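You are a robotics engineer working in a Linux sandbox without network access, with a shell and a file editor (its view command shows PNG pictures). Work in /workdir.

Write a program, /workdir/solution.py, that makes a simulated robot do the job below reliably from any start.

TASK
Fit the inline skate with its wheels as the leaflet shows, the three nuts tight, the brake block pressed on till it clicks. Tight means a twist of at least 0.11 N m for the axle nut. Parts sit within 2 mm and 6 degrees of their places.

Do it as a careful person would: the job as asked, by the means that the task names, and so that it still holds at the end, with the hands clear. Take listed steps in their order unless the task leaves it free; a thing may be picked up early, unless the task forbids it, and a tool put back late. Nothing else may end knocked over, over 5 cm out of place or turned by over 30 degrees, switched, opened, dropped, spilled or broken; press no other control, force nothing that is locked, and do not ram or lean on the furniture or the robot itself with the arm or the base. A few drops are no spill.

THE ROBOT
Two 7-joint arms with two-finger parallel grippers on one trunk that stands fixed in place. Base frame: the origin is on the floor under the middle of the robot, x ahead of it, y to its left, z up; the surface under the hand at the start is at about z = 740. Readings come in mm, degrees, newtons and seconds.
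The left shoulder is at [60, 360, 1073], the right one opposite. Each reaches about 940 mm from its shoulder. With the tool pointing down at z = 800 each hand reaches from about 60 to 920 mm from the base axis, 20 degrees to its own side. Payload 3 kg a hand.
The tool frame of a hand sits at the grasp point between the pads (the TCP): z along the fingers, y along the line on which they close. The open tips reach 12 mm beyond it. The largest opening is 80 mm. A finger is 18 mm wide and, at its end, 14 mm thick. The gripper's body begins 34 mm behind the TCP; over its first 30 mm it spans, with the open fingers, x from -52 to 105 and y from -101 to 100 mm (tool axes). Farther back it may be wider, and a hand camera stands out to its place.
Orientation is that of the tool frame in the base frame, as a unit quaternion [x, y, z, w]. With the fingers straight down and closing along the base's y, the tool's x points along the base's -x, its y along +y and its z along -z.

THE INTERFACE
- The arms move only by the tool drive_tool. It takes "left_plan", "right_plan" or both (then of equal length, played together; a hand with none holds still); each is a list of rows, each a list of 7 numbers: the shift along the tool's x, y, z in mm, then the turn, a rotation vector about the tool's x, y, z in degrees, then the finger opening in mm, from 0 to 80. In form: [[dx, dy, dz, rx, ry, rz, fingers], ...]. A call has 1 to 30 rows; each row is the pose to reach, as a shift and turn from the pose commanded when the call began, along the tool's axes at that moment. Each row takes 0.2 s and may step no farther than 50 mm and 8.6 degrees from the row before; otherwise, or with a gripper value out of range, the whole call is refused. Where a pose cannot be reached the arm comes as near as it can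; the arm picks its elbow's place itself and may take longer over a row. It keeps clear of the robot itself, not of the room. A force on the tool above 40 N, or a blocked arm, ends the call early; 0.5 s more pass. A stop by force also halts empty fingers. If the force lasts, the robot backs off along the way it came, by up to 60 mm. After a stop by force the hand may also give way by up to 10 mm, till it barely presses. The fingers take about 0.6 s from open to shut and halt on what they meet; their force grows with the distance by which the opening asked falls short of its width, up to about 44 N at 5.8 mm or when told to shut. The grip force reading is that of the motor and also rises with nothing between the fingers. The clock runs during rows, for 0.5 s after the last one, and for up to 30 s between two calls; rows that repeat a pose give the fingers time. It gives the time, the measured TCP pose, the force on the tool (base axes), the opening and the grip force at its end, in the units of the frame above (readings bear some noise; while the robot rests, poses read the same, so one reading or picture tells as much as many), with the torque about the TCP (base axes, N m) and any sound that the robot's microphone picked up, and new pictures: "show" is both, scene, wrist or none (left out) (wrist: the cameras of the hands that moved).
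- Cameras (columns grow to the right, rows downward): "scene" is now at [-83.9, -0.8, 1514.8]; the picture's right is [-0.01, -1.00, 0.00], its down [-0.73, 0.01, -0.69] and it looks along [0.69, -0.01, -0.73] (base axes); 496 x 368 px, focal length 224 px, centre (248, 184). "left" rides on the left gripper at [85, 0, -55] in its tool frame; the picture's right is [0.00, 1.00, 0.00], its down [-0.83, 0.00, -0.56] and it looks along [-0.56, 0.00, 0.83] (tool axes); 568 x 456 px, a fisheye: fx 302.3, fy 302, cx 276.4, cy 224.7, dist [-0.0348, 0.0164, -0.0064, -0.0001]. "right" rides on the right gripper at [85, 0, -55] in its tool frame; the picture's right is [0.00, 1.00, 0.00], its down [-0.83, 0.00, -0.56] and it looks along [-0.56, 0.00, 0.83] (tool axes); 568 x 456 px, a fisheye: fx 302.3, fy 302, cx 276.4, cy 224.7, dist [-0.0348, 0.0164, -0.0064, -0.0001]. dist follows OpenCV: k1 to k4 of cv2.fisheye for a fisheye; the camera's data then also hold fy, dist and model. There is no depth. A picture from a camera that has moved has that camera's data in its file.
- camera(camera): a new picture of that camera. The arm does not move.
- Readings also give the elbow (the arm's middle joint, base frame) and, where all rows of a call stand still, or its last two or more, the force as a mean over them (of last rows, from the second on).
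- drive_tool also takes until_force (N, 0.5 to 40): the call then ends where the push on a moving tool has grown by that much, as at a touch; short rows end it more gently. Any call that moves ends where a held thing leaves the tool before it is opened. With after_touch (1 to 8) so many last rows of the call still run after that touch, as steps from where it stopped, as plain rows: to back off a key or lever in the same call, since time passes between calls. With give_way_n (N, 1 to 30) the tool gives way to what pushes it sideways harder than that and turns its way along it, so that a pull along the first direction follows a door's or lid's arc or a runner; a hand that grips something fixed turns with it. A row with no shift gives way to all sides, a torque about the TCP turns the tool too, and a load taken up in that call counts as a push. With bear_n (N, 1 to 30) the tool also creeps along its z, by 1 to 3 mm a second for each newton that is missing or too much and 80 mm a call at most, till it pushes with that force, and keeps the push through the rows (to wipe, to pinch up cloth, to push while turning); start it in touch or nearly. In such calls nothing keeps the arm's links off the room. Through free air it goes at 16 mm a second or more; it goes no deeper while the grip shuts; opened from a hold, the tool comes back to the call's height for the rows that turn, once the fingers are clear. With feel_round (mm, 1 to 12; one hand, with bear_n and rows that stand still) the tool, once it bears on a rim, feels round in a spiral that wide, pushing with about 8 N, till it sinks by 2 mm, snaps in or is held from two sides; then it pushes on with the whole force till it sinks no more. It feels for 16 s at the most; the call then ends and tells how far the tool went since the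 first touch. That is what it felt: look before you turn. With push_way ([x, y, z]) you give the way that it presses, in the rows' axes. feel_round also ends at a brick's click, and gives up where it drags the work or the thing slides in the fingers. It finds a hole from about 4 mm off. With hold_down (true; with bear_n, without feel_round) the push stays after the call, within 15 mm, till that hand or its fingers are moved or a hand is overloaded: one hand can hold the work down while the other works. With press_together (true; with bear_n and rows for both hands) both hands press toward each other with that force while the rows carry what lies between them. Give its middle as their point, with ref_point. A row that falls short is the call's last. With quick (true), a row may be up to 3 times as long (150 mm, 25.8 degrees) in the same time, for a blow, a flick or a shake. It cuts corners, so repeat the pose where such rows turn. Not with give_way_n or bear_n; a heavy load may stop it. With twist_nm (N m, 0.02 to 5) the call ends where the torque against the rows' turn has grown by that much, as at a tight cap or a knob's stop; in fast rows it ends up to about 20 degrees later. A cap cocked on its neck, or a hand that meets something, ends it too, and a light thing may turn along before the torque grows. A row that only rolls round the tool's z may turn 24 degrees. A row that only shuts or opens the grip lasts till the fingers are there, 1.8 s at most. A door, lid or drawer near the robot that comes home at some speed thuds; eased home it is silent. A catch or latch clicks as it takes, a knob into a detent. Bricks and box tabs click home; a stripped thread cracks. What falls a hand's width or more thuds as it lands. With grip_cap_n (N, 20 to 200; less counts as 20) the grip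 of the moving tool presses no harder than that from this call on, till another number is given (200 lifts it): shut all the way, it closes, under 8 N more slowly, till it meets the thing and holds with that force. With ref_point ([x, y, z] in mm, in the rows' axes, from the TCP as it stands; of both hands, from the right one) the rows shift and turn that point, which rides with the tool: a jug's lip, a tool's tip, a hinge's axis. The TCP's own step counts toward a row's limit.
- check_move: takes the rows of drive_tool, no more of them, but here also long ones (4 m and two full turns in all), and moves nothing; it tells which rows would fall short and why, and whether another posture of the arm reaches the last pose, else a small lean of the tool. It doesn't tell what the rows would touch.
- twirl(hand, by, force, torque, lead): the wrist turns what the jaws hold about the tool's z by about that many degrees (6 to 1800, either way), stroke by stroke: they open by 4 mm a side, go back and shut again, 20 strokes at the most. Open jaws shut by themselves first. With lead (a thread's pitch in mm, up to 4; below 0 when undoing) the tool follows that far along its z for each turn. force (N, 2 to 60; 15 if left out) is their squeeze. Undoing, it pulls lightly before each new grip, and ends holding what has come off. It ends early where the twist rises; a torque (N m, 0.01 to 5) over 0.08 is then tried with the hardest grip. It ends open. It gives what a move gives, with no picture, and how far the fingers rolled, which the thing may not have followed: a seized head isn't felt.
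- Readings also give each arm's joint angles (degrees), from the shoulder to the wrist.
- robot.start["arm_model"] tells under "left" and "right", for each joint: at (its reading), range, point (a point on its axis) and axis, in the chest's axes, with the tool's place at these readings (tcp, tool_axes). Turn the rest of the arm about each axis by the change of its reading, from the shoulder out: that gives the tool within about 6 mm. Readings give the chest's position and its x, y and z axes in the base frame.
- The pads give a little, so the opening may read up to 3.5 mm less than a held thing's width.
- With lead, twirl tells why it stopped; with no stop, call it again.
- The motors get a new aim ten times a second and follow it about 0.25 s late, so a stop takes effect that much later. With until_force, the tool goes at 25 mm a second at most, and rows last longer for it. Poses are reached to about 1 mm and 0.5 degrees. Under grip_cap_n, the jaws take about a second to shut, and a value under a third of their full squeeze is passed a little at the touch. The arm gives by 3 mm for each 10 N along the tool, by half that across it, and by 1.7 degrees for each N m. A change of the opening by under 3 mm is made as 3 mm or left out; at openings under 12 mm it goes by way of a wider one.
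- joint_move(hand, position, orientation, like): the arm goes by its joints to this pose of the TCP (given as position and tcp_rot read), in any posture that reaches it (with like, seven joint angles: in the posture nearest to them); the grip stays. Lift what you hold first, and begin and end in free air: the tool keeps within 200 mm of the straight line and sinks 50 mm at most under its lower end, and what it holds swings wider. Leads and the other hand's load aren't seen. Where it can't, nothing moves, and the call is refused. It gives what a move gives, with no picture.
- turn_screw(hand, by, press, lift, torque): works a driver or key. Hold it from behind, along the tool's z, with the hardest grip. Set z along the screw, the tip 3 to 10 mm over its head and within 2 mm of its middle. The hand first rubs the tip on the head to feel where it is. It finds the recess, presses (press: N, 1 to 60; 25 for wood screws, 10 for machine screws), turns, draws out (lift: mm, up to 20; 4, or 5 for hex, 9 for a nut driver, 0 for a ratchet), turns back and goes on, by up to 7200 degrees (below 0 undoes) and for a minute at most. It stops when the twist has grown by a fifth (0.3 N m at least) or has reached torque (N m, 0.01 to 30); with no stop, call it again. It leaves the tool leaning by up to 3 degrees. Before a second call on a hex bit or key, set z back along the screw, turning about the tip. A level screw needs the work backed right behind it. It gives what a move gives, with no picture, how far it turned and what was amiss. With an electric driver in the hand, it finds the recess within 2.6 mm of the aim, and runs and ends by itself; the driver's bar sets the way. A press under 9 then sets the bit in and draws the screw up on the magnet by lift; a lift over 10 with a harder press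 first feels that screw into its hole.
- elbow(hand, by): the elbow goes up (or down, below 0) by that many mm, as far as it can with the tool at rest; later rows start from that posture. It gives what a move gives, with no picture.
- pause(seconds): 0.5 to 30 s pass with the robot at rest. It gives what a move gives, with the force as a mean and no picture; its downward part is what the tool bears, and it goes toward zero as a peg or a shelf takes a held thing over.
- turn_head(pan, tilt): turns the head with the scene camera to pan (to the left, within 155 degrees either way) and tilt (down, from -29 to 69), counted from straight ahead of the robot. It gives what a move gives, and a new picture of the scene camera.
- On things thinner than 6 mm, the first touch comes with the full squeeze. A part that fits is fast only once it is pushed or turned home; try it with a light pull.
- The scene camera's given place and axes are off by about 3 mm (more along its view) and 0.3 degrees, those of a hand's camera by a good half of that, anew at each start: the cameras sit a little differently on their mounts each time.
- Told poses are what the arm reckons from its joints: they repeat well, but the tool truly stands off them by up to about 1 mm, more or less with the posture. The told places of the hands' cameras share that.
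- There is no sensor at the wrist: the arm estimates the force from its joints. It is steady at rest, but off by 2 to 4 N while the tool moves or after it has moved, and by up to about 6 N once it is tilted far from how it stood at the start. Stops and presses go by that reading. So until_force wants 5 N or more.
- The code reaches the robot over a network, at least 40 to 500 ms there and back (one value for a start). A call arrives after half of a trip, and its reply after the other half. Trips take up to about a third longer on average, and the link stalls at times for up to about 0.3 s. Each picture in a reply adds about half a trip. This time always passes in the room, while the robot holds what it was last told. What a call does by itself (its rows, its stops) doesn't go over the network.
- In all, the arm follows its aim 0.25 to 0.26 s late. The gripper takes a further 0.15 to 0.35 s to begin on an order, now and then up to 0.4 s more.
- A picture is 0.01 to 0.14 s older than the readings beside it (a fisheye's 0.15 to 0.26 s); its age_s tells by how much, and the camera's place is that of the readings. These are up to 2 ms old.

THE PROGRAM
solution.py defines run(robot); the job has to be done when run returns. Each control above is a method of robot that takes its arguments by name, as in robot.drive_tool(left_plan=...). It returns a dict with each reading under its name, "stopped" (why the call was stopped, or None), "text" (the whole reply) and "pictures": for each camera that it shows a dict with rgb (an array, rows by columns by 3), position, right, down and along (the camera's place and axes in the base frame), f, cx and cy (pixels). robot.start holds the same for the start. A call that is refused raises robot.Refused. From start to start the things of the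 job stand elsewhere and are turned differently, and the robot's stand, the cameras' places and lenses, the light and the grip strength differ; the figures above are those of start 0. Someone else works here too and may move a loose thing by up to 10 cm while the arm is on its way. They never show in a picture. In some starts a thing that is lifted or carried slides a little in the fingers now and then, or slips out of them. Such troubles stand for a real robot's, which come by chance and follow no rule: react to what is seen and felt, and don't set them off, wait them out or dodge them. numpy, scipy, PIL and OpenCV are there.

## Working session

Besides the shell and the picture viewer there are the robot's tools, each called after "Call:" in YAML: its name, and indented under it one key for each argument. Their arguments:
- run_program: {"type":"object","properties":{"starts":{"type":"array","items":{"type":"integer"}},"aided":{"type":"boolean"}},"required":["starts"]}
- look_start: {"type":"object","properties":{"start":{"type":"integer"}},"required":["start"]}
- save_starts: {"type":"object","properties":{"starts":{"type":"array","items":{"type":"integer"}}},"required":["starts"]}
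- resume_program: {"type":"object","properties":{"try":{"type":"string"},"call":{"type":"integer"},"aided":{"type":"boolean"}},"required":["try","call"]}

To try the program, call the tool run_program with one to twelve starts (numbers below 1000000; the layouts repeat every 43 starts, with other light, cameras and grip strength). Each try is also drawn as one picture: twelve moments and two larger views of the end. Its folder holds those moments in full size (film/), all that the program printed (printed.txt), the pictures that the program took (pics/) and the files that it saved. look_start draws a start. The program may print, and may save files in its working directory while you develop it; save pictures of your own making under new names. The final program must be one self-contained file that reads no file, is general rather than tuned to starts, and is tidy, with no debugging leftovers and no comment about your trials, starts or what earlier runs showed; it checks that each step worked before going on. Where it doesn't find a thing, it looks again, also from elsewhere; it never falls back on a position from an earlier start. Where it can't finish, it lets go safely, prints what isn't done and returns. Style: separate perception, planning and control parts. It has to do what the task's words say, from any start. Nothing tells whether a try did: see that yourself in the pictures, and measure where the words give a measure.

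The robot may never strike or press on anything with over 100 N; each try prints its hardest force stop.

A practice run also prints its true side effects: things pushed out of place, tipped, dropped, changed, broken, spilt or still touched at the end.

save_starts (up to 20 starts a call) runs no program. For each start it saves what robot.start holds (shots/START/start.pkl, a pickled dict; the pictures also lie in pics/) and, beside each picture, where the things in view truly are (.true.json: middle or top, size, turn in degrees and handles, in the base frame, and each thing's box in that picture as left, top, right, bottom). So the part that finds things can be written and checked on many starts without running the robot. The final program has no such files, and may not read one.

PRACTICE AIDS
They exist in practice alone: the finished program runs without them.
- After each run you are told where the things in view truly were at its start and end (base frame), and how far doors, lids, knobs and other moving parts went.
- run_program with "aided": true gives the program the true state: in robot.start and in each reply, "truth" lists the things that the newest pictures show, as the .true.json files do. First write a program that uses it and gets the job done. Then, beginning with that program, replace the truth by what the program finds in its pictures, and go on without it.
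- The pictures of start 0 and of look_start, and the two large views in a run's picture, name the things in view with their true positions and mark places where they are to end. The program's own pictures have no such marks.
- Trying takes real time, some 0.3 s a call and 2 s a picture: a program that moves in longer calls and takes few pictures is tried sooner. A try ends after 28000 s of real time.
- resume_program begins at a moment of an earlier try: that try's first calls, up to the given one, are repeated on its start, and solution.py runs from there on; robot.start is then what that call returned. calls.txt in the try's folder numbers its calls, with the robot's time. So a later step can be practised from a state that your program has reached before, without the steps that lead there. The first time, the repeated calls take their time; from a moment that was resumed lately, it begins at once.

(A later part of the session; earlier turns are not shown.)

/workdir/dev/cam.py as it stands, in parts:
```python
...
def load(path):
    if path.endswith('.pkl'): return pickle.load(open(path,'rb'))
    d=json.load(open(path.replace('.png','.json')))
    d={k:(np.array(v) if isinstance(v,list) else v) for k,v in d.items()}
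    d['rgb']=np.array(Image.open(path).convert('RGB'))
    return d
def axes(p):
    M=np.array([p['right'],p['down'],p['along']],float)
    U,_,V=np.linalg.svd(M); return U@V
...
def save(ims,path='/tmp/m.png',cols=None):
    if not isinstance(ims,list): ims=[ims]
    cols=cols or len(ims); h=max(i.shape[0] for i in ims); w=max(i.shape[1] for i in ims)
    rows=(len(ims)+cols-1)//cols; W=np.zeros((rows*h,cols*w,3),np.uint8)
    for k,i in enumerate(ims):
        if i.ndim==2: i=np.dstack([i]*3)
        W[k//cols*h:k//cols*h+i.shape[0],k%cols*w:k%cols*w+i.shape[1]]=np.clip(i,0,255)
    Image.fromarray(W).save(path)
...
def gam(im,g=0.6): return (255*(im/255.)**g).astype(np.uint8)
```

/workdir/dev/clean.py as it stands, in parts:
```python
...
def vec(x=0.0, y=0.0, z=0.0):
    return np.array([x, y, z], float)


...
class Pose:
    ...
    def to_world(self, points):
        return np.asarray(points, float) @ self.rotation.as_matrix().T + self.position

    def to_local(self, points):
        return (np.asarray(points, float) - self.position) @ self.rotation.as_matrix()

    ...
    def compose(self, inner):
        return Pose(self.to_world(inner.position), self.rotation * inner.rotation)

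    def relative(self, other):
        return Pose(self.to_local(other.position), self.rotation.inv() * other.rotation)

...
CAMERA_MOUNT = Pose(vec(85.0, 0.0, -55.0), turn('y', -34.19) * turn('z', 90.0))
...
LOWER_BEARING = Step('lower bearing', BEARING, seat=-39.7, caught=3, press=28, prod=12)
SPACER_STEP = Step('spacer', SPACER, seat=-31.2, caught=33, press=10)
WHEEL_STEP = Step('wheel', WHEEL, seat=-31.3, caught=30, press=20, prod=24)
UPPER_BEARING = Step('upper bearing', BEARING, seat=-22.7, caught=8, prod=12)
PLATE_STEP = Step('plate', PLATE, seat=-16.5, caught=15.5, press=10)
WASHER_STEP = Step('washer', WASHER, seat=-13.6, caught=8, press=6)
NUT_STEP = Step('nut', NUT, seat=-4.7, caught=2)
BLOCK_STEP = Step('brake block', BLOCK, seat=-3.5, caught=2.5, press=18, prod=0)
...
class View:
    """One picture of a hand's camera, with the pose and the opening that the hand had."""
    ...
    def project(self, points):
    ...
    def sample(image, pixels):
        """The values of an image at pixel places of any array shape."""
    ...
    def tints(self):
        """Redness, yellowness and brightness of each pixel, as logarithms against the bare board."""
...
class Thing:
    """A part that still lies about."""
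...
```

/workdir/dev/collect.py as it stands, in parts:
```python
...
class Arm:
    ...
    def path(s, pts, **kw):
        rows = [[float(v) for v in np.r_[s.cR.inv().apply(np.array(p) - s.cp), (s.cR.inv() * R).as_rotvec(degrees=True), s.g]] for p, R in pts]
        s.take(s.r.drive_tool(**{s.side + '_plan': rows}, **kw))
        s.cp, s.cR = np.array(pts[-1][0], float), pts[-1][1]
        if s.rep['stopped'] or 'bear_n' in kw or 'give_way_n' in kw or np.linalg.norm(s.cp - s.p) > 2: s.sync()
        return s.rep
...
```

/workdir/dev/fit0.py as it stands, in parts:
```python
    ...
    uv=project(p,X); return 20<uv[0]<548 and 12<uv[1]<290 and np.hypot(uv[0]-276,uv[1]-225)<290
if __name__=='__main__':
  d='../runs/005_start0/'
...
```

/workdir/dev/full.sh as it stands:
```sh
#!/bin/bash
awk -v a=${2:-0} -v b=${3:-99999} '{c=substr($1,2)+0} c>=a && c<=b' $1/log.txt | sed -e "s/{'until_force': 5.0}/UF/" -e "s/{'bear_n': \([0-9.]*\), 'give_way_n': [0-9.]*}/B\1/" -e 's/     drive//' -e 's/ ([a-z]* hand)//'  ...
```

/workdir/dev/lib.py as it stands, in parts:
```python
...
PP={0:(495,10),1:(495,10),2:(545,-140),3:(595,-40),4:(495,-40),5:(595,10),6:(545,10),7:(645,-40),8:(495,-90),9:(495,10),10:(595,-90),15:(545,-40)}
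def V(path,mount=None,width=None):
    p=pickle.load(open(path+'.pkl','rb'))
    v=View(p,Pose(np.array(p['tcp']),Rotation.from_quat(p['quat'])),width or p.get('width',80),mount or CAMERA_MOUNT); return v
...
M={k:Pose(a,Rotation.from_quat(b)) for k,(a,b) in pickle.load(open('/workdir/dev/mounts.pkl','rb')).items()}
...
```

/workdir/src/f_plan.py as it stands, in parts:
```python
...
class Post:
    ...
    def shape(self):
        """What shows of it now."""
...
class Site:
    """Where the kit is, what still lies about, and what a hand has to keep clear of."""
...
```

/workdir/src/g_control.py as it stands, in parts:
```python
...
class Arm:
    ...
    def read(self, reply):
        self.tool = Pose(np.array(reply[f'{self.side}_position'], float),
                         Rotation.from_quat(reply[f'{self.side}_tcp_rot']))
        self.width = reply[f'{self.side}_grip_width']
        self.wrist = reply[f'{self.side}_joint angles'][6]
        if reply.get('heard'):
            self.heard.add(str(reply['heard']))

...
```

```bash
cd /workdir && dev/full.sh runs/023_start50 122 142 | cut -c1-130; dev/full.sh runs/023_start50 311 325 | cut -c1-150; dev/full.sh runs/023_start47 95 105 | cut -c1-130
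```

```text
[122 240s] measure_post toe axle views 2 reach 4 sup 0.71 tip [101.9 -89.8  80.2] 
[123 242s] r 3  [ 745.6 -131.   850.5] h-0.6 t0.3 w 20.5 F [2. 0. 0.]  
[124 243s] r 3  [ 745.4 -130.6  851.2] h0.0 t0.2 w 20.5 F [1. 0. 1.]  
[125 245s] r 3  [ 746.  -130.8  850.9] h-0.3 t0.1 w 20.5 F [ 1.  1. -2.]  
[126 248s] r 14 UF [ 745.7 -130.3  827.4] h-0.3 t0.1 w 20.5 F [3. 1. 0.] row 9: TOUCH 
[127 250s] r 8 B28 [ 746.1 -130.3  822. ] h-0.3 t1.0 w 20.7 F [-1. -1. 26.]  
[128 253s] r 8 B28 [ 746.1 -130.5  821.4] h-0.3 t1.1 w 20.8 F [-2. -1. 27.]  
[129 256s] r 8 B28 [ 746.  -130.5  820.8] h-0.3 t1.1 w 20.8 F [-1. -1. 27.]  
[130 258s] r 8 B28 [ 746.  -130.6  820.4] h-0.3 t1.1 w 20.8 F [-1. -1. 27.]  
[131 261s] r 8 B4.0 [ 745.6 -130.7  820.4] h-0.5 t0.6 w 20.8 F [2. 0. 4.]  
[131 261s] try_on lower bearing ok=True height -24.0 (seat -39.7) 
[132 263s] r 2  [ 745.5 -130.7  820.4] h-0.5 t0.6 w 26.8 F [ 1. -1.  0.]  
[133 264s] r 2  [ 744.5 -131.7  826.3] h-0.5 t0.6 w 26.8 F [ 0. -1. -0.]  
[134 266s] r 2  [ 744.4 -130.6  830.2] h-0.5 t0.6 w 26.8 F [0. 0. 1.]  
[135 267s] r 3  [ 744.7 -129.6  830.2] h-0.5 t0.2 w 11.8 F [ 1. -0. -1.]  
[136 269s] r 2  [ 744.7 -129.6  830.4] h-0.5 t0.2 w 11.8 F [ 1. -0. -1.]  
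[137 270s] r 9 UF [ 745.7 -129.7  828.4] h-0.5 t0.4 w 11.8 F [1. 0. 1.] row 4: TOUCH 
[137 270s] feel_top lower bearing proud 19.1 
[138 273s] r 8 B30.0 [ 746.  -129.4  814.4] h0.2 t0.2 w 11.9 F [ 1.  0. 21.]  
[139 276s] r 8 B30.0 [ 746.  -129.1  808.8] h0.1 t0.2 w 11.9 F [-0. -0. 31.]  
[140 278s] r 8 B4.0 [ 743.  -130.2  809.4] h0.1 t1.4 w 11.8 F [ 2. -1.  4.]  
[141 280s] r 2  [ 742.  -130.1  811.4] h0.1 t1.6 w 11.8 F [ 2.  0. -1.]  
[142 281s] r 2  [ 741.8 -130.1  814.8] h0.1 t1.6 w 11.8 F [ 2. -1. -2.]  
[142 281s] ===== lower bearing heel axle real 7 min
[311 616s] l 2  [694.4  43.2 843.1] h-0.5 t0.2 w 27.2 F [-0.  2. -0.]  
[312 618s] l 5  [705.1  42.6 788.2] h-0.5 t1.0 w 27.2 F [-2.  1.  9.]  
[313 619s] l 2  [705.4  42.8 787.9] h-0.3 t1.3 w 27.2 F [-3.  2. 17.]  
[314 620s] l 3  [705.3  42.2 787.9] h0.1 t1.2 w 27.2 F [-6.  4. 25.]  
[315 622s] l 3  [705.3  42.1 787.9] h-0.0 t1.2 w 27.2 F [-5.  5. 31.]  
[316 623s] l 3  [705.3  42.5 788. ] h-0.2 t0.9 w 27.2 F [-8.  5. 37.]  
[317 625s] l 3  [706.9  42.5 787.6] h-0.2 t1.8 w 27.2 F [-2.  1.  5.] row 2: the force on the tool passed its limit at 47 N (the readings are from aft
[317 625s] PRINT Trying again, as the left arm was stopped: stopped in row 2: the force on the tool passed its limit at 47 N (the readings are from af
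[318 626s] l 3  [707.5  42.7 862.8] h-0.2 t0.8 w 27.2 F [ 0.  2. -1.]  
[319 628s] l 4  [739.2  87.5 836.8] h-0.3 t1.0 w 27.2 F [1. 2. 2.]  
[321 630s] l 2  [739.9  87.3 862. ] h-0.3 t1.0 w 27.2 F [-0.  2.  0.]  
[322 633s] l 6  [696.4  42.8 814.4] h-0.3 t1.0 w 27.2 F [-0.  2.  0.]  
[323 633s] recognise spacer views 2 [59.4 83.3  4.8] tilt 0.0 sup 0.64 n 56 err bearing spacer [-0.3 -0.1  1. ] tilt 0 
[324 635s] l 2  [696.5  43.1 830.6] h-0.3 t1.0 w 27.2 F [ 2.  1. -0.]  
[325 637s] l 5  [702.7  43.5 789.4] h-0.3 t0.8 w 27.2 F [-2.  1.  1.] row 5: the force on the tool passed its limit at 40 N (the readings are from aft
[325 637s] PRINT Trying again, as the left arm was stopped: stopped in row 5: the force on the tool passed its limit at 40 N (the readings are from af
[95 186s] l 8 B4.0 [ 595.7 -129.5  801.1] h-0.1 t0.3 w 21.1 F [ 0. -3.  4.]  
[95 186s] try_on lower bearing ok=True height -40.7 (seat -39.7) 
[96 187s] l 2  [ 594.8 -128.9  801.1] h-0.1 t0.3 w 27.0 F [-1. -2.  4.]  
[97 189s] l 2  [ 594.8 -128.6  810. ] h-0.1 t0.3 w 27.0 F [-0. -1.  1.]  
[98 190s] l 2  [ 594.7 -128.5  812.6] h-0.1 t0.3 w 27.0 F [-1. -1.  0.]  
[99 192s] l 3  [ 595.4 -129.5  812.8] h-0.1 t0.1 w 11.9 F [-1. -1.  1.]  
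[100 193s] l 2  [ 595.4 -129.5  812.9] h-0.1 t0.1 w 11.9 F [-1. -1.  1.]  
[101 195s] l 5 UF [ 596.1 -129.6  810.3] h-0.1 t0.3 w 11.9 F [-1. -1.  2.] row 4: TOUCH 
[101 195s] feel_top lower bearing proud 1.6 
[102 197s] l 8 B30.0 [ 596.5 -130.4  809.6] h-0.1 t0.5 w 11.9 F [-4.  1. 30.]  
[103 200s] l 8 B30.0 [ 596.5 -130.5  809.5] h-0.1 t0.3 w 11.9 F [-1.  0. 30.]  
[104 203s] l 8 B4.0 [ 594.5 -128.6  810.1] h-0.1 t0.5 w 12.2 F [ 1. -3.  4.]  
[105 204s] l 2  [ 594.4 -128.   813.2] h-0.1 t0.6 w 11.9 F [-1. -2.  2.]  
[105 204s] ===== lower bearing heel axle real 5 min
```

```bash
cd /workdir && cat >> dev/lib.py <<'E'
import json
from PIL import Image
def _up(t): return Pose(np.array(t[0]), Rotation.from_quat(t[1]))
def run_views(d):
    out={}
    for call,side,tool,opening,mount in pickle.load(open(f'/workdir/runs/{d}/views.pkl','rb')): out[call]=(side,tool,opening,mount)
    return out
def RV(d,call):
    side,tool,opening,mount=run_views(d)[call]
    f=glob.glob(f'/workdir/runs/{d}/pics/*{call:03d}_{side}.png'); f=[x for x in f if int(os.path.basename(x).split('_')[0])==call][0]
    return View(cam.load(f),_up(tool),opening,_up(mount))
def states(d): return pickle.load(open(f'/workdir/runs/{d}/states.pkl','rb'))
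STEPS = {s.name: s for s in (LOWER_BEARING, SPACER_STEP, WHEEL_STEP, UPPER_BEARING, PLATE_STEP, WASHER_STEP, NUT_STEP, BLOCK_STEP)}
KINDS = {s.kind.name: s.kind for s in STEPS.values()}
def site_of(st):
    s=Site(_up(st['kit'])); s.things=[Thing(KINDS[k],_up(p)) for k,p in st['things']]
    for p,(tip,done) in zip(s.axles+[s.stud],st['posts']): p.tip,p.done=_up(tip),[STEPS[n] for n in done]
    return s
E
cat > /tmp/t.py <<'E'
exec(open('/workdir/dev/lib.py').read())
d='023_start50'; rv=run_views(d); print([c for c in rv if 255<c<330])
cam.save([RV(d,c).picture['rgb'] for c in [c for c in rv if 255<c<330][1:4]+[310]],cols=2)
E
python3 /tmp/t.py
```

```text
[256, 259, 261, 263, 266, 269, 277, 284, 287, 296, 298, 300, 307, 310, 320, 323, 328]Traceback (most recent call last):
  File "/tmp/t.py", line 3, in <module>
    cam.save([RV(d,c).picture['rgb'] for c in [c for c in rv if 255<c<330][1:4]+[310]],cols=2)
              ~~^^^^^
  File "<string>", line 49, in RV
IndexError: list index out of range
```

View /tmp/m.png

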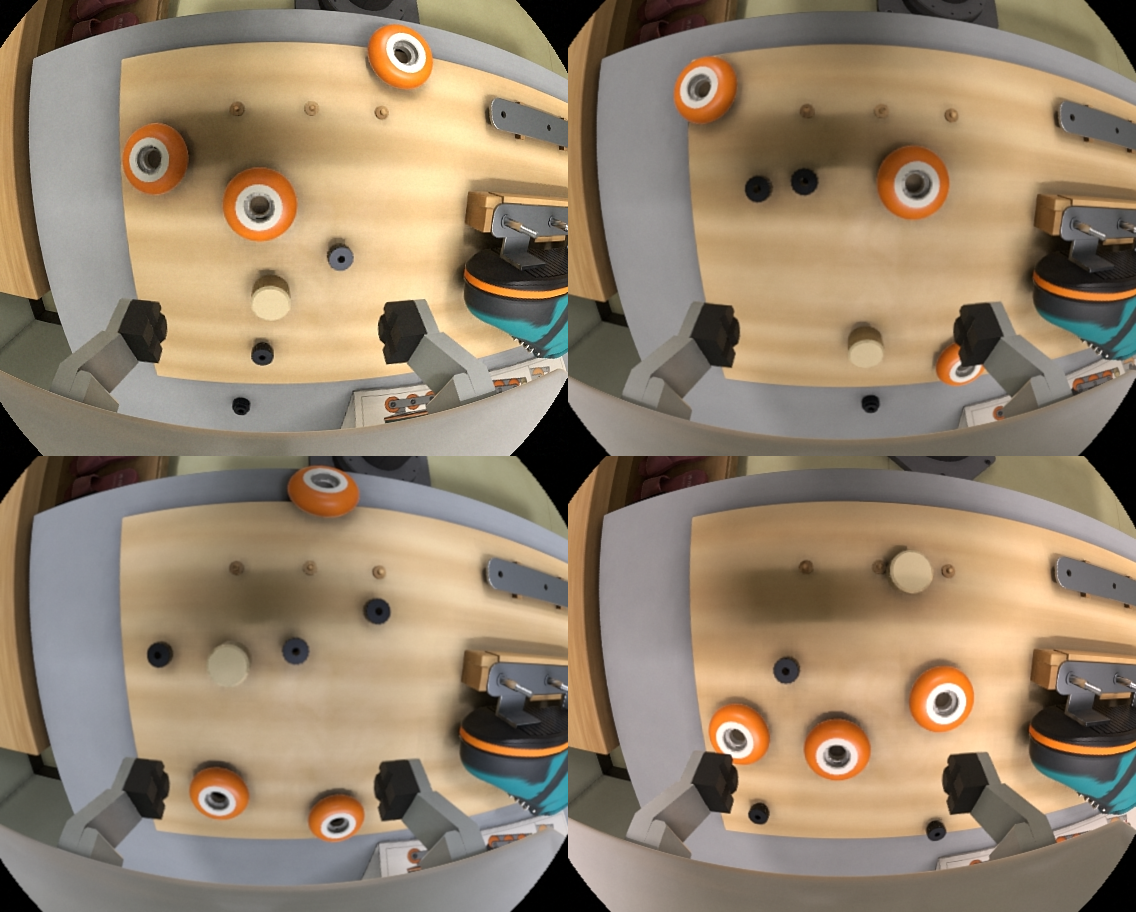

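```bash
cd /workdir && ls runs/023_start50/pics | grep png | tr '\n' ' '; echo; ls runs/023_start50/ ; du -sh runs/023_start50
```

```text
000_left.png 000_right.png 000_scene.png 003_left.png 010_left.png 013_left.png 015_left.png 018_left.png 022_right.png 025_right.png 027_right.png 030_right.png 033_right.png 035_right.png 042_right.png 046_right.png 048_right.png 052_right.png 056_left.png 059_left.png 066_left.png 075_right.png 078_right.png 085_right.png 088_right.png 090_right.png 117_left.png 119_left.png 129_left.png 138_right.png 140_right.png 147_right.png 149_right.png 151_right.png 179_left.png 181_left.png 191_left.png 193_left.png 195_left.png 224_left.png 227_left.png 238_left.png 246_right.png 249_right.png 258_right.png 260_right.png 262_right.png 274_left.png 276_left.png 283_left.png 291_right.png 294_right.png 296_right.png 299_right.png 302_right.png 304_right.png 306_right.png 310_left.png 313_left.png 321_left.png 329_right.png 332_right.png 341_right.png 344_right.png 346_right.png 353_left.png 356_left.png 367_left.png 370_left.png 375_left.png 378_left.png 384_left.png 387_left.png 392_left.png 395_left.png 405_left.png 409_left.png 419_left.png 422_left.png 434_left.png 437_left.png 448_left.png 454_left.png 457_left.png 465_left.png 467_left.png 469_left.png 479_left.png 482_left.png 492_right.png 494_right.png 503_right.png 506_right.png 508_right.png 
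calls.txt
film
film.png
log.txt
pics
printed.txt
solution.py
states.pkl
views.pkl
34M	runs/023_start50
```

```bash
cd /workdir && head -24 runs/023_start50/calls.txt | tr '\n' ';'; echo; dev/full.sh runs/023_start50 0 16 | cut -c1-100; wc -l runs/023_start50/calls.txt
```

```text
1 2.6 s drive_tool;2 4.7 s drive_tool;3 5.2 s camera;4 8.3 s drive_tool;5 11.8 s drive_tool;6 13.2 s drive_tool;7 16.0 s drive_tool;8 16.4 s camera;9 19.4 s drive_tool;10 20.1 s camera;11 23.1 s drive_tool;12 23.5 s camera;13 26.5 s drive_tool;14 26.9 s camera;15 32.6 s drive_tool;16 35.8 s drive_tool;17 36.2 s camera;18 38.5 s drive_tool;19 39.0 s camera;20 41.3 s drive_tool;21 41.8 s camera;22 44.0 s drive_tool;23 44.4 s camera;24 52.3 s drive_tool;
[1 3s] r 9  [ 429.  -479.6  999.3] h0.0 t0.1 w 80.0 F [1. 0. 1.]  
[2 5s] l 6  [560.2 219.6 949.8] h-0.2 t25.1 w 80.0 F [-0. -1.  1.]  
[3 5s] find_kit (array([641.51, -40.97, 752.  ]), 0.0) 
[4 8s] l 7  [620.6  98.7 784.2] h-0.1 t0.3 w 19.8 F [-2.  1.  2.]  
[5 12s] l 16 UF [620.7  98.2 765.3] h-0.2 t0.2 w 19.8 F [-1.  2.  2.] row 12: TOUCH 
[6 13s] l 2  [621.   98.8 795.3] h-0.2 t0.3 w 19.8 F [-1.  1.  2.]  
[6 13s] feel_board 753.30 
[7 16s] l 9  [685.4 217.7 825.1] h-55.2 t0.1 w 79.8 F [1. 0. 1.]  
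[9 19s] l 9  [695.8 238.7 825. ] h-0.3 t0.2 w 79.8 F [-0.  0.  2.]  
[11 23s] l 9  [685.4 258.9 824.9] h54.8 t0.2 w 79.8 F [0. 2. 2.]  
[13 26s] l 9  [662.9 261.8 825. ] h110.0 t0.4 w 79.8 F [-0.  3.  2.]  
[14 26s] calibrate ('mount', array([ 0.34, -0.16, -3.48]), array([-0.29, -0.16,  0.  ]), 'pattern', 
[15 33s] l 16  [430.  479.4 999.7] h-0.1 t0.3 w 79.8 F [0. 3. 1.]  
[16 36s] r 10  [ 681.5 -300.4  919.7] h-0.5 t20.2 w 80.0 F [ 2. -2.  1.]  
471 runs/023_start50/calls.txt
```

```bash
cd /workdir && python3 - <<'E'
p='dev/lib.py'; s=open(p).read()
old=s[s.index("    f=glob.glob(f'/workdir/runs/{d}/pics/*{call"):s.index("    return View(cam.load(f)")]
new='''    fs=sorted((x for x in glob.glob(f'/workdir/runs/{d}/pics/*.png') if not os.path.basename(x).startswith('000_')),key=lambda x:int(os.path.basename(x).split('_')[0]))
    f=fs[list(run_views(d)).index(call)]
'''
open(p,'w').write(s.replace(old,new))
E
python3 /tmp/t.py
```

```text
[256, 259, 261, 263, 266, 269, 277, 284, 287, 296, 298, 300, 307, 310, 320, 323, 328]
```

View /tmp/m.png

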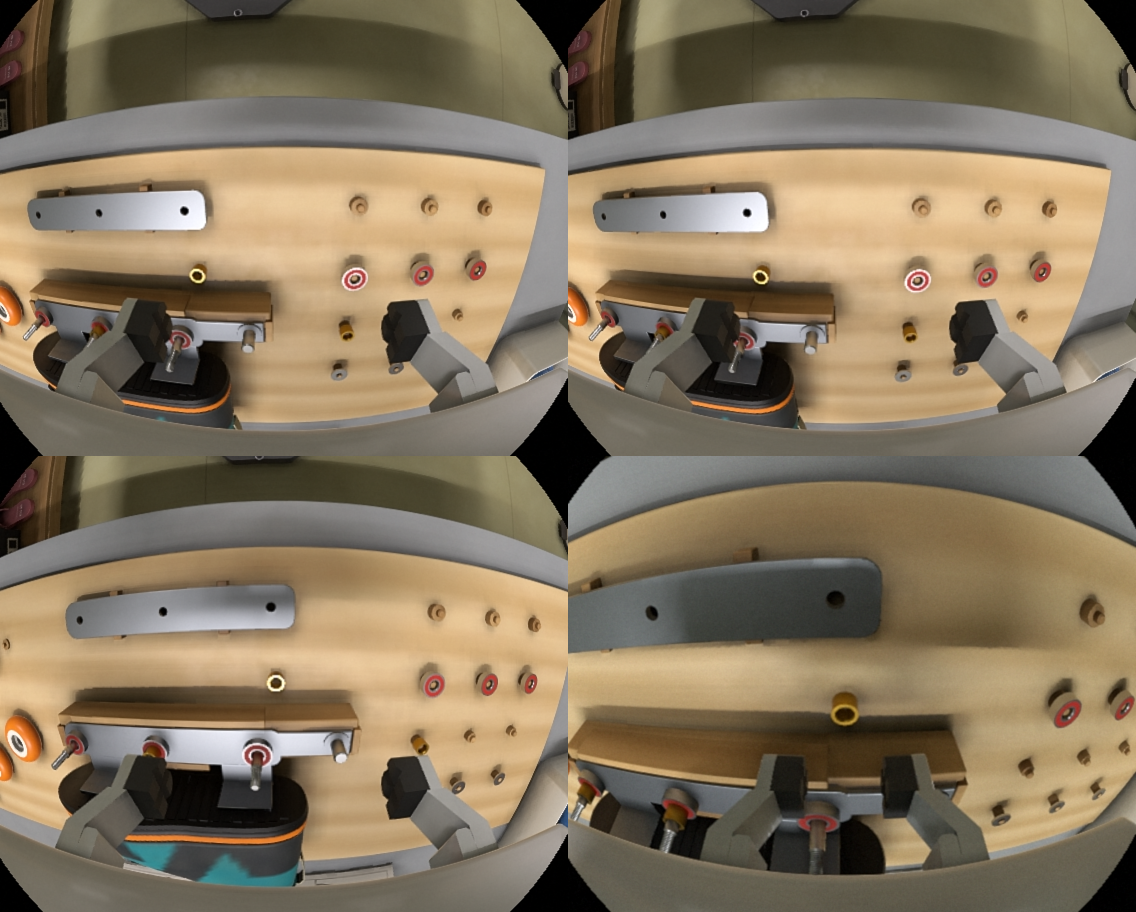

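```bash
cd /workdir && cat > /tmp/t.py <<'E'
exec(open('/workdir/dev/lib.py').read())
def rect(v,kit,x0,x1,y0,y1,z,s=2.0):
    xs=x1-np.arange(int((x1-x0)*s))/s; ys=y1-np.arange(int((y1-y0)*s))/s
    P=np.stack(np.meshgrid(xs,ys,[z],indexing='ij'),-1)[:,:,0]
    im=cam.gam(np.clip(v.sample(v.rgb,v.project(kit.to_world(P))),0,255).astype(np.uint8),0.7).copy()
    for x in range(int(np.ceil(x0/20))*20,x1,20): r=min(int((x1-x)*s),im.shape[0]-1); im[r,::5]=(0,255,0); cv2.putText(im,str(x),(0,r),0,0.4,(255,0,255),1)
    for y in range(int(np.ceil(y0/20))*20+20,y1,20): c=int((y1-y)*s); im[::5,c]=(0,255,0); cv2.putText(im,str(y),(c,10),0,0.35,(255,0,255),1)
    return im
def wire(v,kit,boxes,s=2):
    im=cv2.resize(cam.gam(v.picture['rgb'],0.7),None,fx=s,fy=s,interpolation=cv2.INTER_CUBIC)
    for x0,x1,y0,y1,h in boxes:
        c=[(x0,y0),(x1,y0),(x1,y1),(x0,y1)]
        segs=[((*c[i],z),(*c[(i+1)%4],z)) for i in range(4) for z in (h,)]+[((*q,0),(*q,h)) for q in c]+[((x0,y0,0),(x0,y1,0))]
        for a,b in segs:
            cv2.polylines(im,[((v.project(kit.to_world(np.linspace(a,b,20)))+.5)*s).astype(np.int32)],False,(0,255,0),1)
    return im
if __name__=='__main__':
  kit=Pose(vec(645,-40,752))
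  v=RV('023_start50',263); v2=RV('023_start50',310); print(kit.to_local(v.camera.position),kit.to_local(v2.camera.position))
  cam.save([rect(v,kit,40,180,-150,180,0,3),rect(v,kit,40,180,-150,180,34,3)],cols=1)
E
cp /tmp/t.py dev/geo.py; python3 /tmp/t.py
```

```text
[-20.52  83.58 226.24] [-35.52  83.14 121.25]
```

View /tmp/m.png

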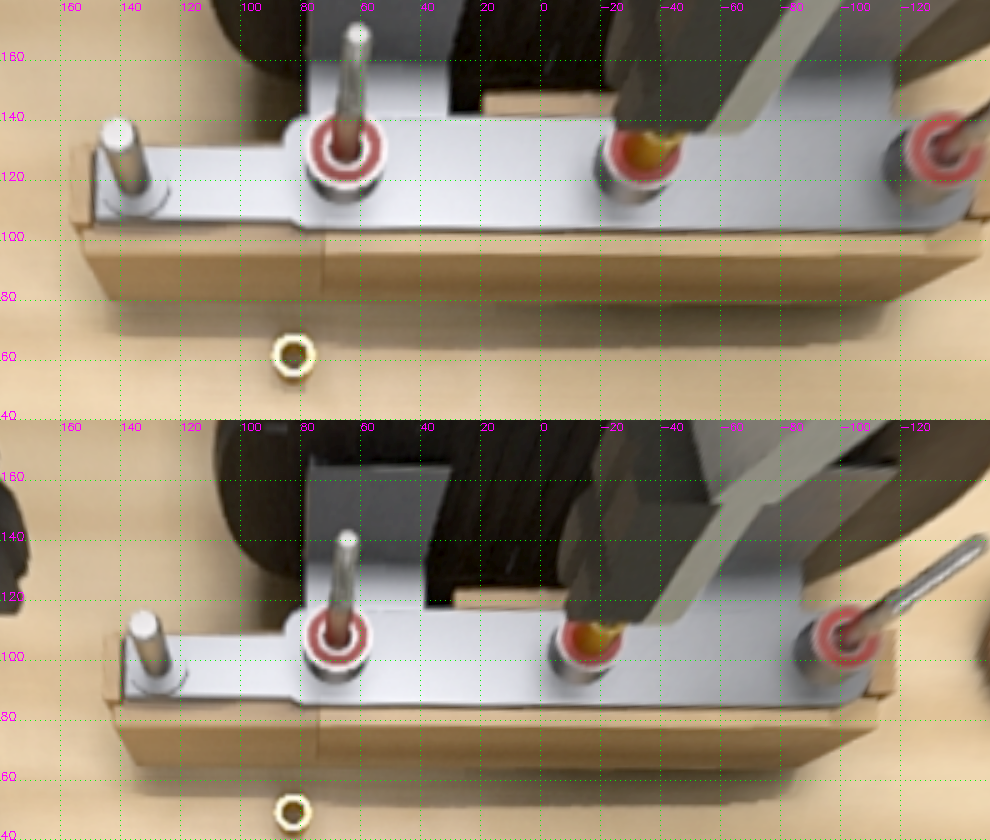

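```bash
cd /workdir && cat > /tmp/t.py <<'E'
__name__='x'
exec(open('/workdir/dev/geo.py').read())
kit=Pose(vec(495,10,752))
d='023_start44'; rv=run_views(d)
c=[(k,kit.to_local(RV(d,k).camera.position).round()) for k in rv]
print([(k,p.tolist()) for k,p in c if p[0]>60])
E
python3 /tmp/t.py; ls runs/0{03,05,06,07,08}_start0/*.pkl | head -40 | tr '\n' ' '
```

```text
[(19, [65.0, -346.0, 249.0]), (21, [142.0, -257.0, 206.0]), (23, [141.0, -367.0, 205.0]), (146, [73.0, 390.0, 147.0]), (166, [79.0, 325.0, 132.0]), (194, [77.0, 288.0, 113.0]), (203, [78.0, 290.0, 120.0])]
runs/003_start0/leaf0.pkl runs/003_start0/leaf1.pkl runs/003_start0/leaf2.pkl runs/003_start0/leaf3.pkl runs/003_start0/leaf4.pkl runs/003_start0/r0.pkl runs/003_start0/r1.pkl runs/003_start0/r2.pkl runs/003_start0/sk0.pkl runs/003_start0/sk1.pkl runs/003_start0/sk2.pkl runs/003_start0/sk3.pkl runs/005_start0/b0.pkl runs/005_start0/b1.pkl runs/005_start0/b2.pkl runs/005_start0/b3.pkl runs/005_start0/b4.pkl runs/005_start0/b5.pkl runs/005_start0/l0.pkl runs/005_start0/l1.pkl runs/005_start0/l10.pkl runs/005_start0/l11.pkl runs/005_start0/l12.pkl runs/005_start0/l13.pkl runs/005_start0/l14.pkl runs/005_start0/l15.pkl runs/005_start0/l16.pkl runs/005_start0/l17.pkl runs/005_start0/l2.pkl runs/005_start0/l3.pkl runs/005_start0/l4.pkl runs/005_start0/l5.pkl runs/005_start0/l6.pkl runs/005_start0/l7.pkl runs/005_start0/l8.pkl runs/005_start0/l9.pkl runs/005_start0/r0.pkl runs/005_start0/r1.pkl runs/005_start0/r10.pkl runs/005_start0/r11.pkl ls: cannot access 'runs/007_start0/*.pkl': No such file or directory
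```

```bash
cd /workdir && cat > /tmp/t.py <<'E'
__name__='x'
exec(open('/workdir/dev/geo.py').read())
kit=Pose(vec(495,10,752))
B=((136, 270, -45, 142, 96), (136, 222, -130, -45, 90),(79,135,-119,147,36))
vs=[V(f'runs/003_start0/{n}') for n in ('sk0','sk1','sk2','sk3')]+[RV('023_start44',21),RV('023_start44',194)]
print([kit.to_local(v.camera.position).round() for v in vs])
cam.save([wire(v,kit,B,1) for v in vs],cols=3)
E
python3 /tmp/t.py
```

```text
Traceback (most recent call last):
  File "/tmp/t.py", line 5, in <module>
    vs=[V(f'runs/003_start0/{n}') for n in ('sk0','sk1','sk2','sk3')]+[RV('023_start44',21),RV('023_start44',194)]
        ~^^^^^^^^^^^^^^^^^^^^^^^^
  File "<string>", line 10, in V
KeyError: 'tcp'
```

View /tmp/m.png

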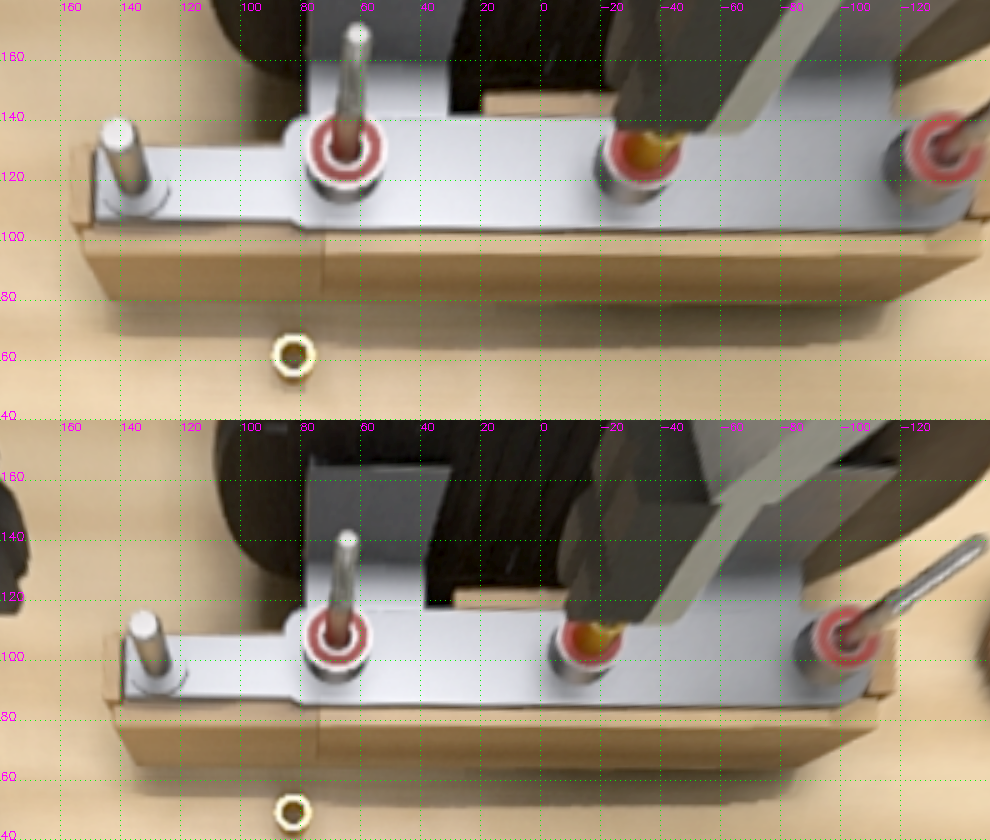

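```bash
cd /workdir && cat >> dev/lib.py <<'E'
def V0(path):
    p=pickle.load(open(path+'.pkl','rb')); c=Pose(np.array(p['position']),Rotation.from_matrix(cam.axes(p).T))
    return View(p,c.compose(CAMERA_MOUNT.relative(Pose(vec()))),80,CAMERA_MOUNT)
E
sed -i "s/vs=\[V(f/vs=[V0(f/" /tmp/t.py; rm -f /tmp/m.png; python3 /tmp/t.py
```

```text
[array([ 25.,  -8., 261.]), array([ 19.,  -9., 182.]), array([ 19., 280., 154.]), array([-99.,  -7., 132.]), array([ 142., -257.,  206.]), array([ 77., 288., 113.])]
```

View /tmp/m.png

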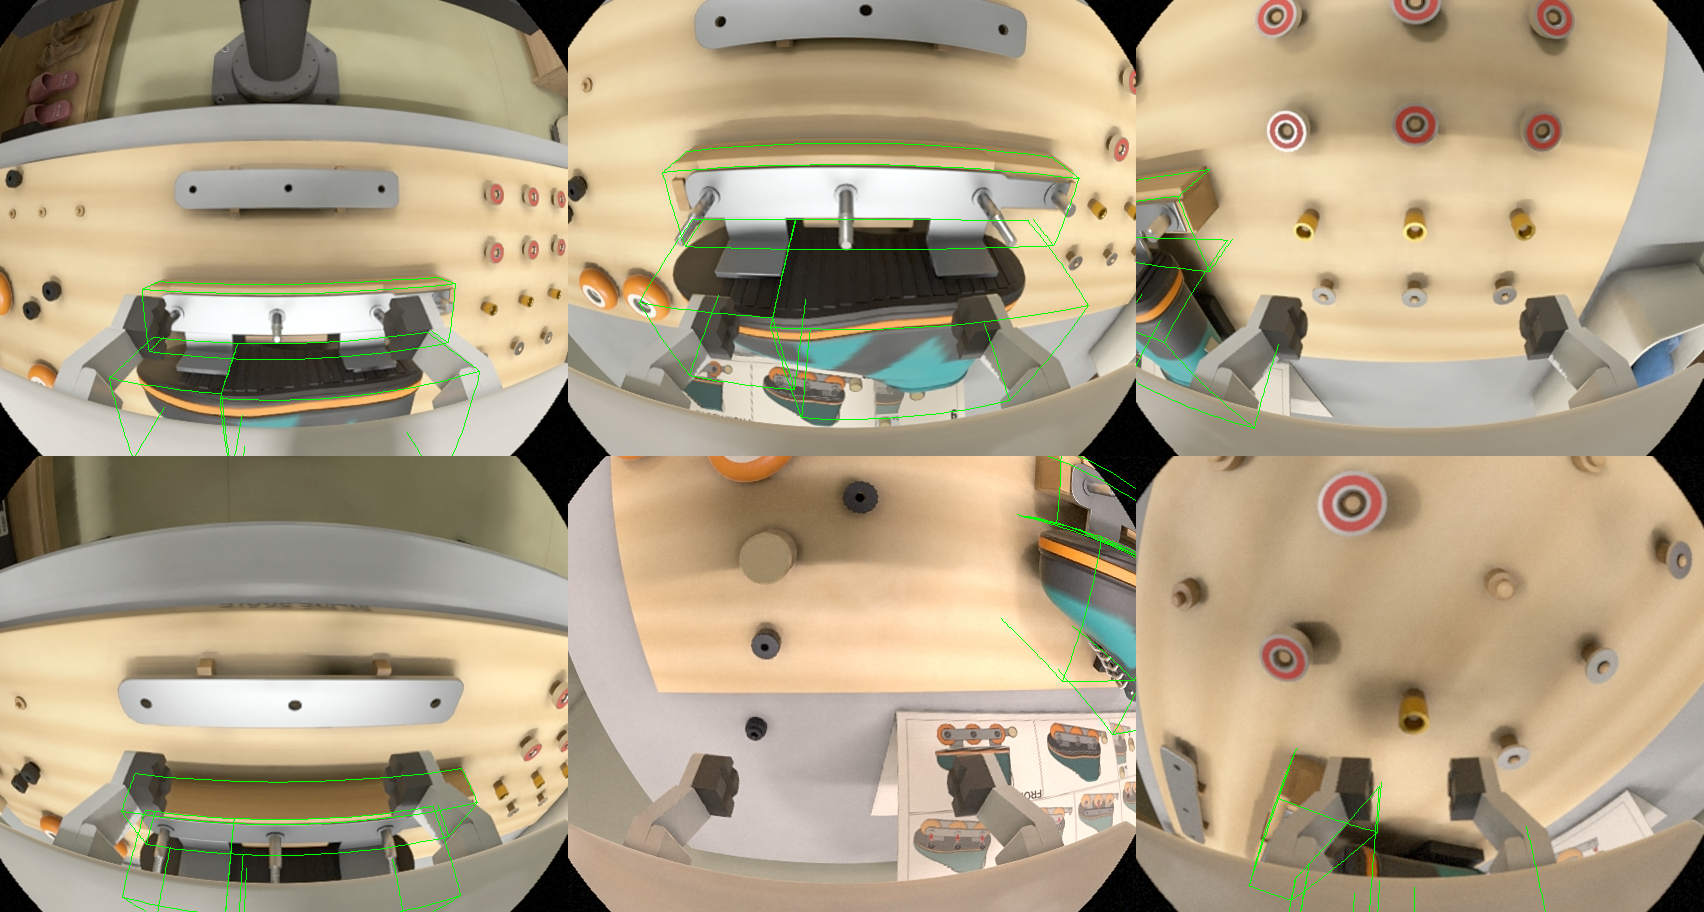

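```bash
cd /workdir && cat > /tmp/t.py <<'E'
exec(open('/workdir/dev/lib.py').read())
xs,ys,zs=np.arange(130,310,3.),np.arange(-150,170,3.),np.arange(1,112,3.)
G=np.stack(np.meshgrid(xs,ys,zs,indexing='ij'),-1)
free=np.zeros(G.shape[:3]); seen=np.zeros(G.shape[:3])
vs=[]
for d,st in (('023_start44',1),('023_start47',4),('023_start50',7)):
    ks=list(run_views(d)); vs+=[(RV(d,k),st) for k in ks if k>8][::1]
for st in (1,4,7,15):
    vs+=[(V(f[:-4],M[(st,'r' if os.path.basename(f)[0] in 'rnp' or 'block' in f or 'wheel' in f else 'l')]),st) for f in glob.glob(f'runs/020_start{st}/*.pkl') if any(t in f for t in ('rs','ls','above','la','ra'))]
print(len(vs))
for v,st in vs:
    W=G+vec(*PP[st],752); px=v.project(W); ok=v.sample(v.open_sight,px)>.99
    r,y,l=v.tints.transpose(2,0,1)
    bright=((l>-0.45)&(r<0.12)&(r>-0.3)&(l!=0)).astype(np.uint8); bright=cv2.erode(bright,np.ones((3,3),np.uint8)).astype(np.float32)
    free+=ok&(v.sample(bright,px)>.9); seen+=ok
np.savez('/tmp/carve.npz',free=free,seen=seen)
occ=(free<3+0.02*seen)
H=np.where(occ.any(2),zs[(occ*np.arange(len(zs))).argmax(2)],0)
print('   y',' '.join('%4d'%y for y in ys[::4][::-1]))
for i in range(0,len(xs),3): print('%4d'%xs[i],' '.join('%4d'%h for h in H[i,::4][::-1]))
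E
timeout 550 python3 /tmp/t.py
```

```text
296
   y  162  150  138  126  114  102   90   78   66   54   42   30   18    6   -6  -18  -30  -42  -54  -66  -78  -90 -102 -114 -126 -138 -150
 130    0    0    0    0    0    0    0   79   97   97  100  106  109  109  109  109  109  109  109  103   97   82    0    0    0    0    0
 139    0    0    0    0    0   61   76   85   91   97  100  106  109  109  109  109  109  106  103   97   94   85   79   58    0    0    0
 148    0    0    0    0    0   70   79   85   91   94  100  106  109  109  109  109  109  106  100   94   91   85   79   70   52    0    0
 157    0    0    0    0    0   70   79   82   88   94  100  106  109  109  109  106  103  103   97   94   88   82   76   67   52    0    0
 166    0    0    0    0    0   67   76   82   88   94  100  106  109  109  106  103  100   97   94   91   88   79   73   67   46    0    0
 175    0    0    0    0    0   64   76   82   88   94   97  103  109  100  103  100   97   94   91   88   82   79   73   64    0    0    0
 184    0    0    0    0    0   64   73   82   88   91   97  103  100   97   97   94   94   91   88   82   79   76   67   58    0    0    0
 193    0    0    0    0    0   64   73   79   85   91   97  100   97   91   91   91   88   88   82   79   76   70   61    0    0    0    0
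 202    0    0    0    0    0   61   73   79   85   91   97   97  103   88   88   85   85   82   79   76   70   46    0    0    0    0    0
 211    0    0    0    0    0   61   73   79   85   91   97  100  103   82   82   79   79   76   73   70    0    0    0    0    0    0    0
 220    0    0    0    0    0   64   73   79   85   91   97   97   85   79   76   76   73   70   61    0    0    0    0    0    0    0    0
 229    0    0    0    0    0   64   73   79   85   91   94   94   94   76   73   70   67   49    0    0    0    0    0    0    0    0    0
 238    0    0    0    0    0   64   73   79   85   88   91   88   85   73   67   64   34    0    0    0    0    0    0    0    0    0    0
 247    0    0    0    0    0   61   73   79   85   85   85   85   73   67   61   28    0    0    0    0    0    0    0    0    0    0    0
 256    0    0    0    0    0   58   73   79   79   82   82   79   67   64    0    0    0    0    0    0    0    0    0    0    0    0    0
 265    0    0    0    0    0    0   70   73   76   79   76   70   61    0    0    0    0    0    0    0    0    0    0    0    0    0    0
 274    0    0    0    0    0   46    0   70   70   73   70   52    0    0    0    0    0    0    0    0    0    0    0    0    0    0    0
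 283  109  109  109    0    0    0   61   64   67   67    0    0  109  109  109  109    0    0    0  109    0    0    0    0    0    0    0
 292  109  109  109  109  109   55   55   61   64   58    0  109  109  109  109  109  109  109  109  109    0    0    0    0    0    0    0
 301  109  109  109  109    0    0   52   55    0    0  109  109  109  109  109  109  109  109  109  109  109    0    0    0    0    0  106
```

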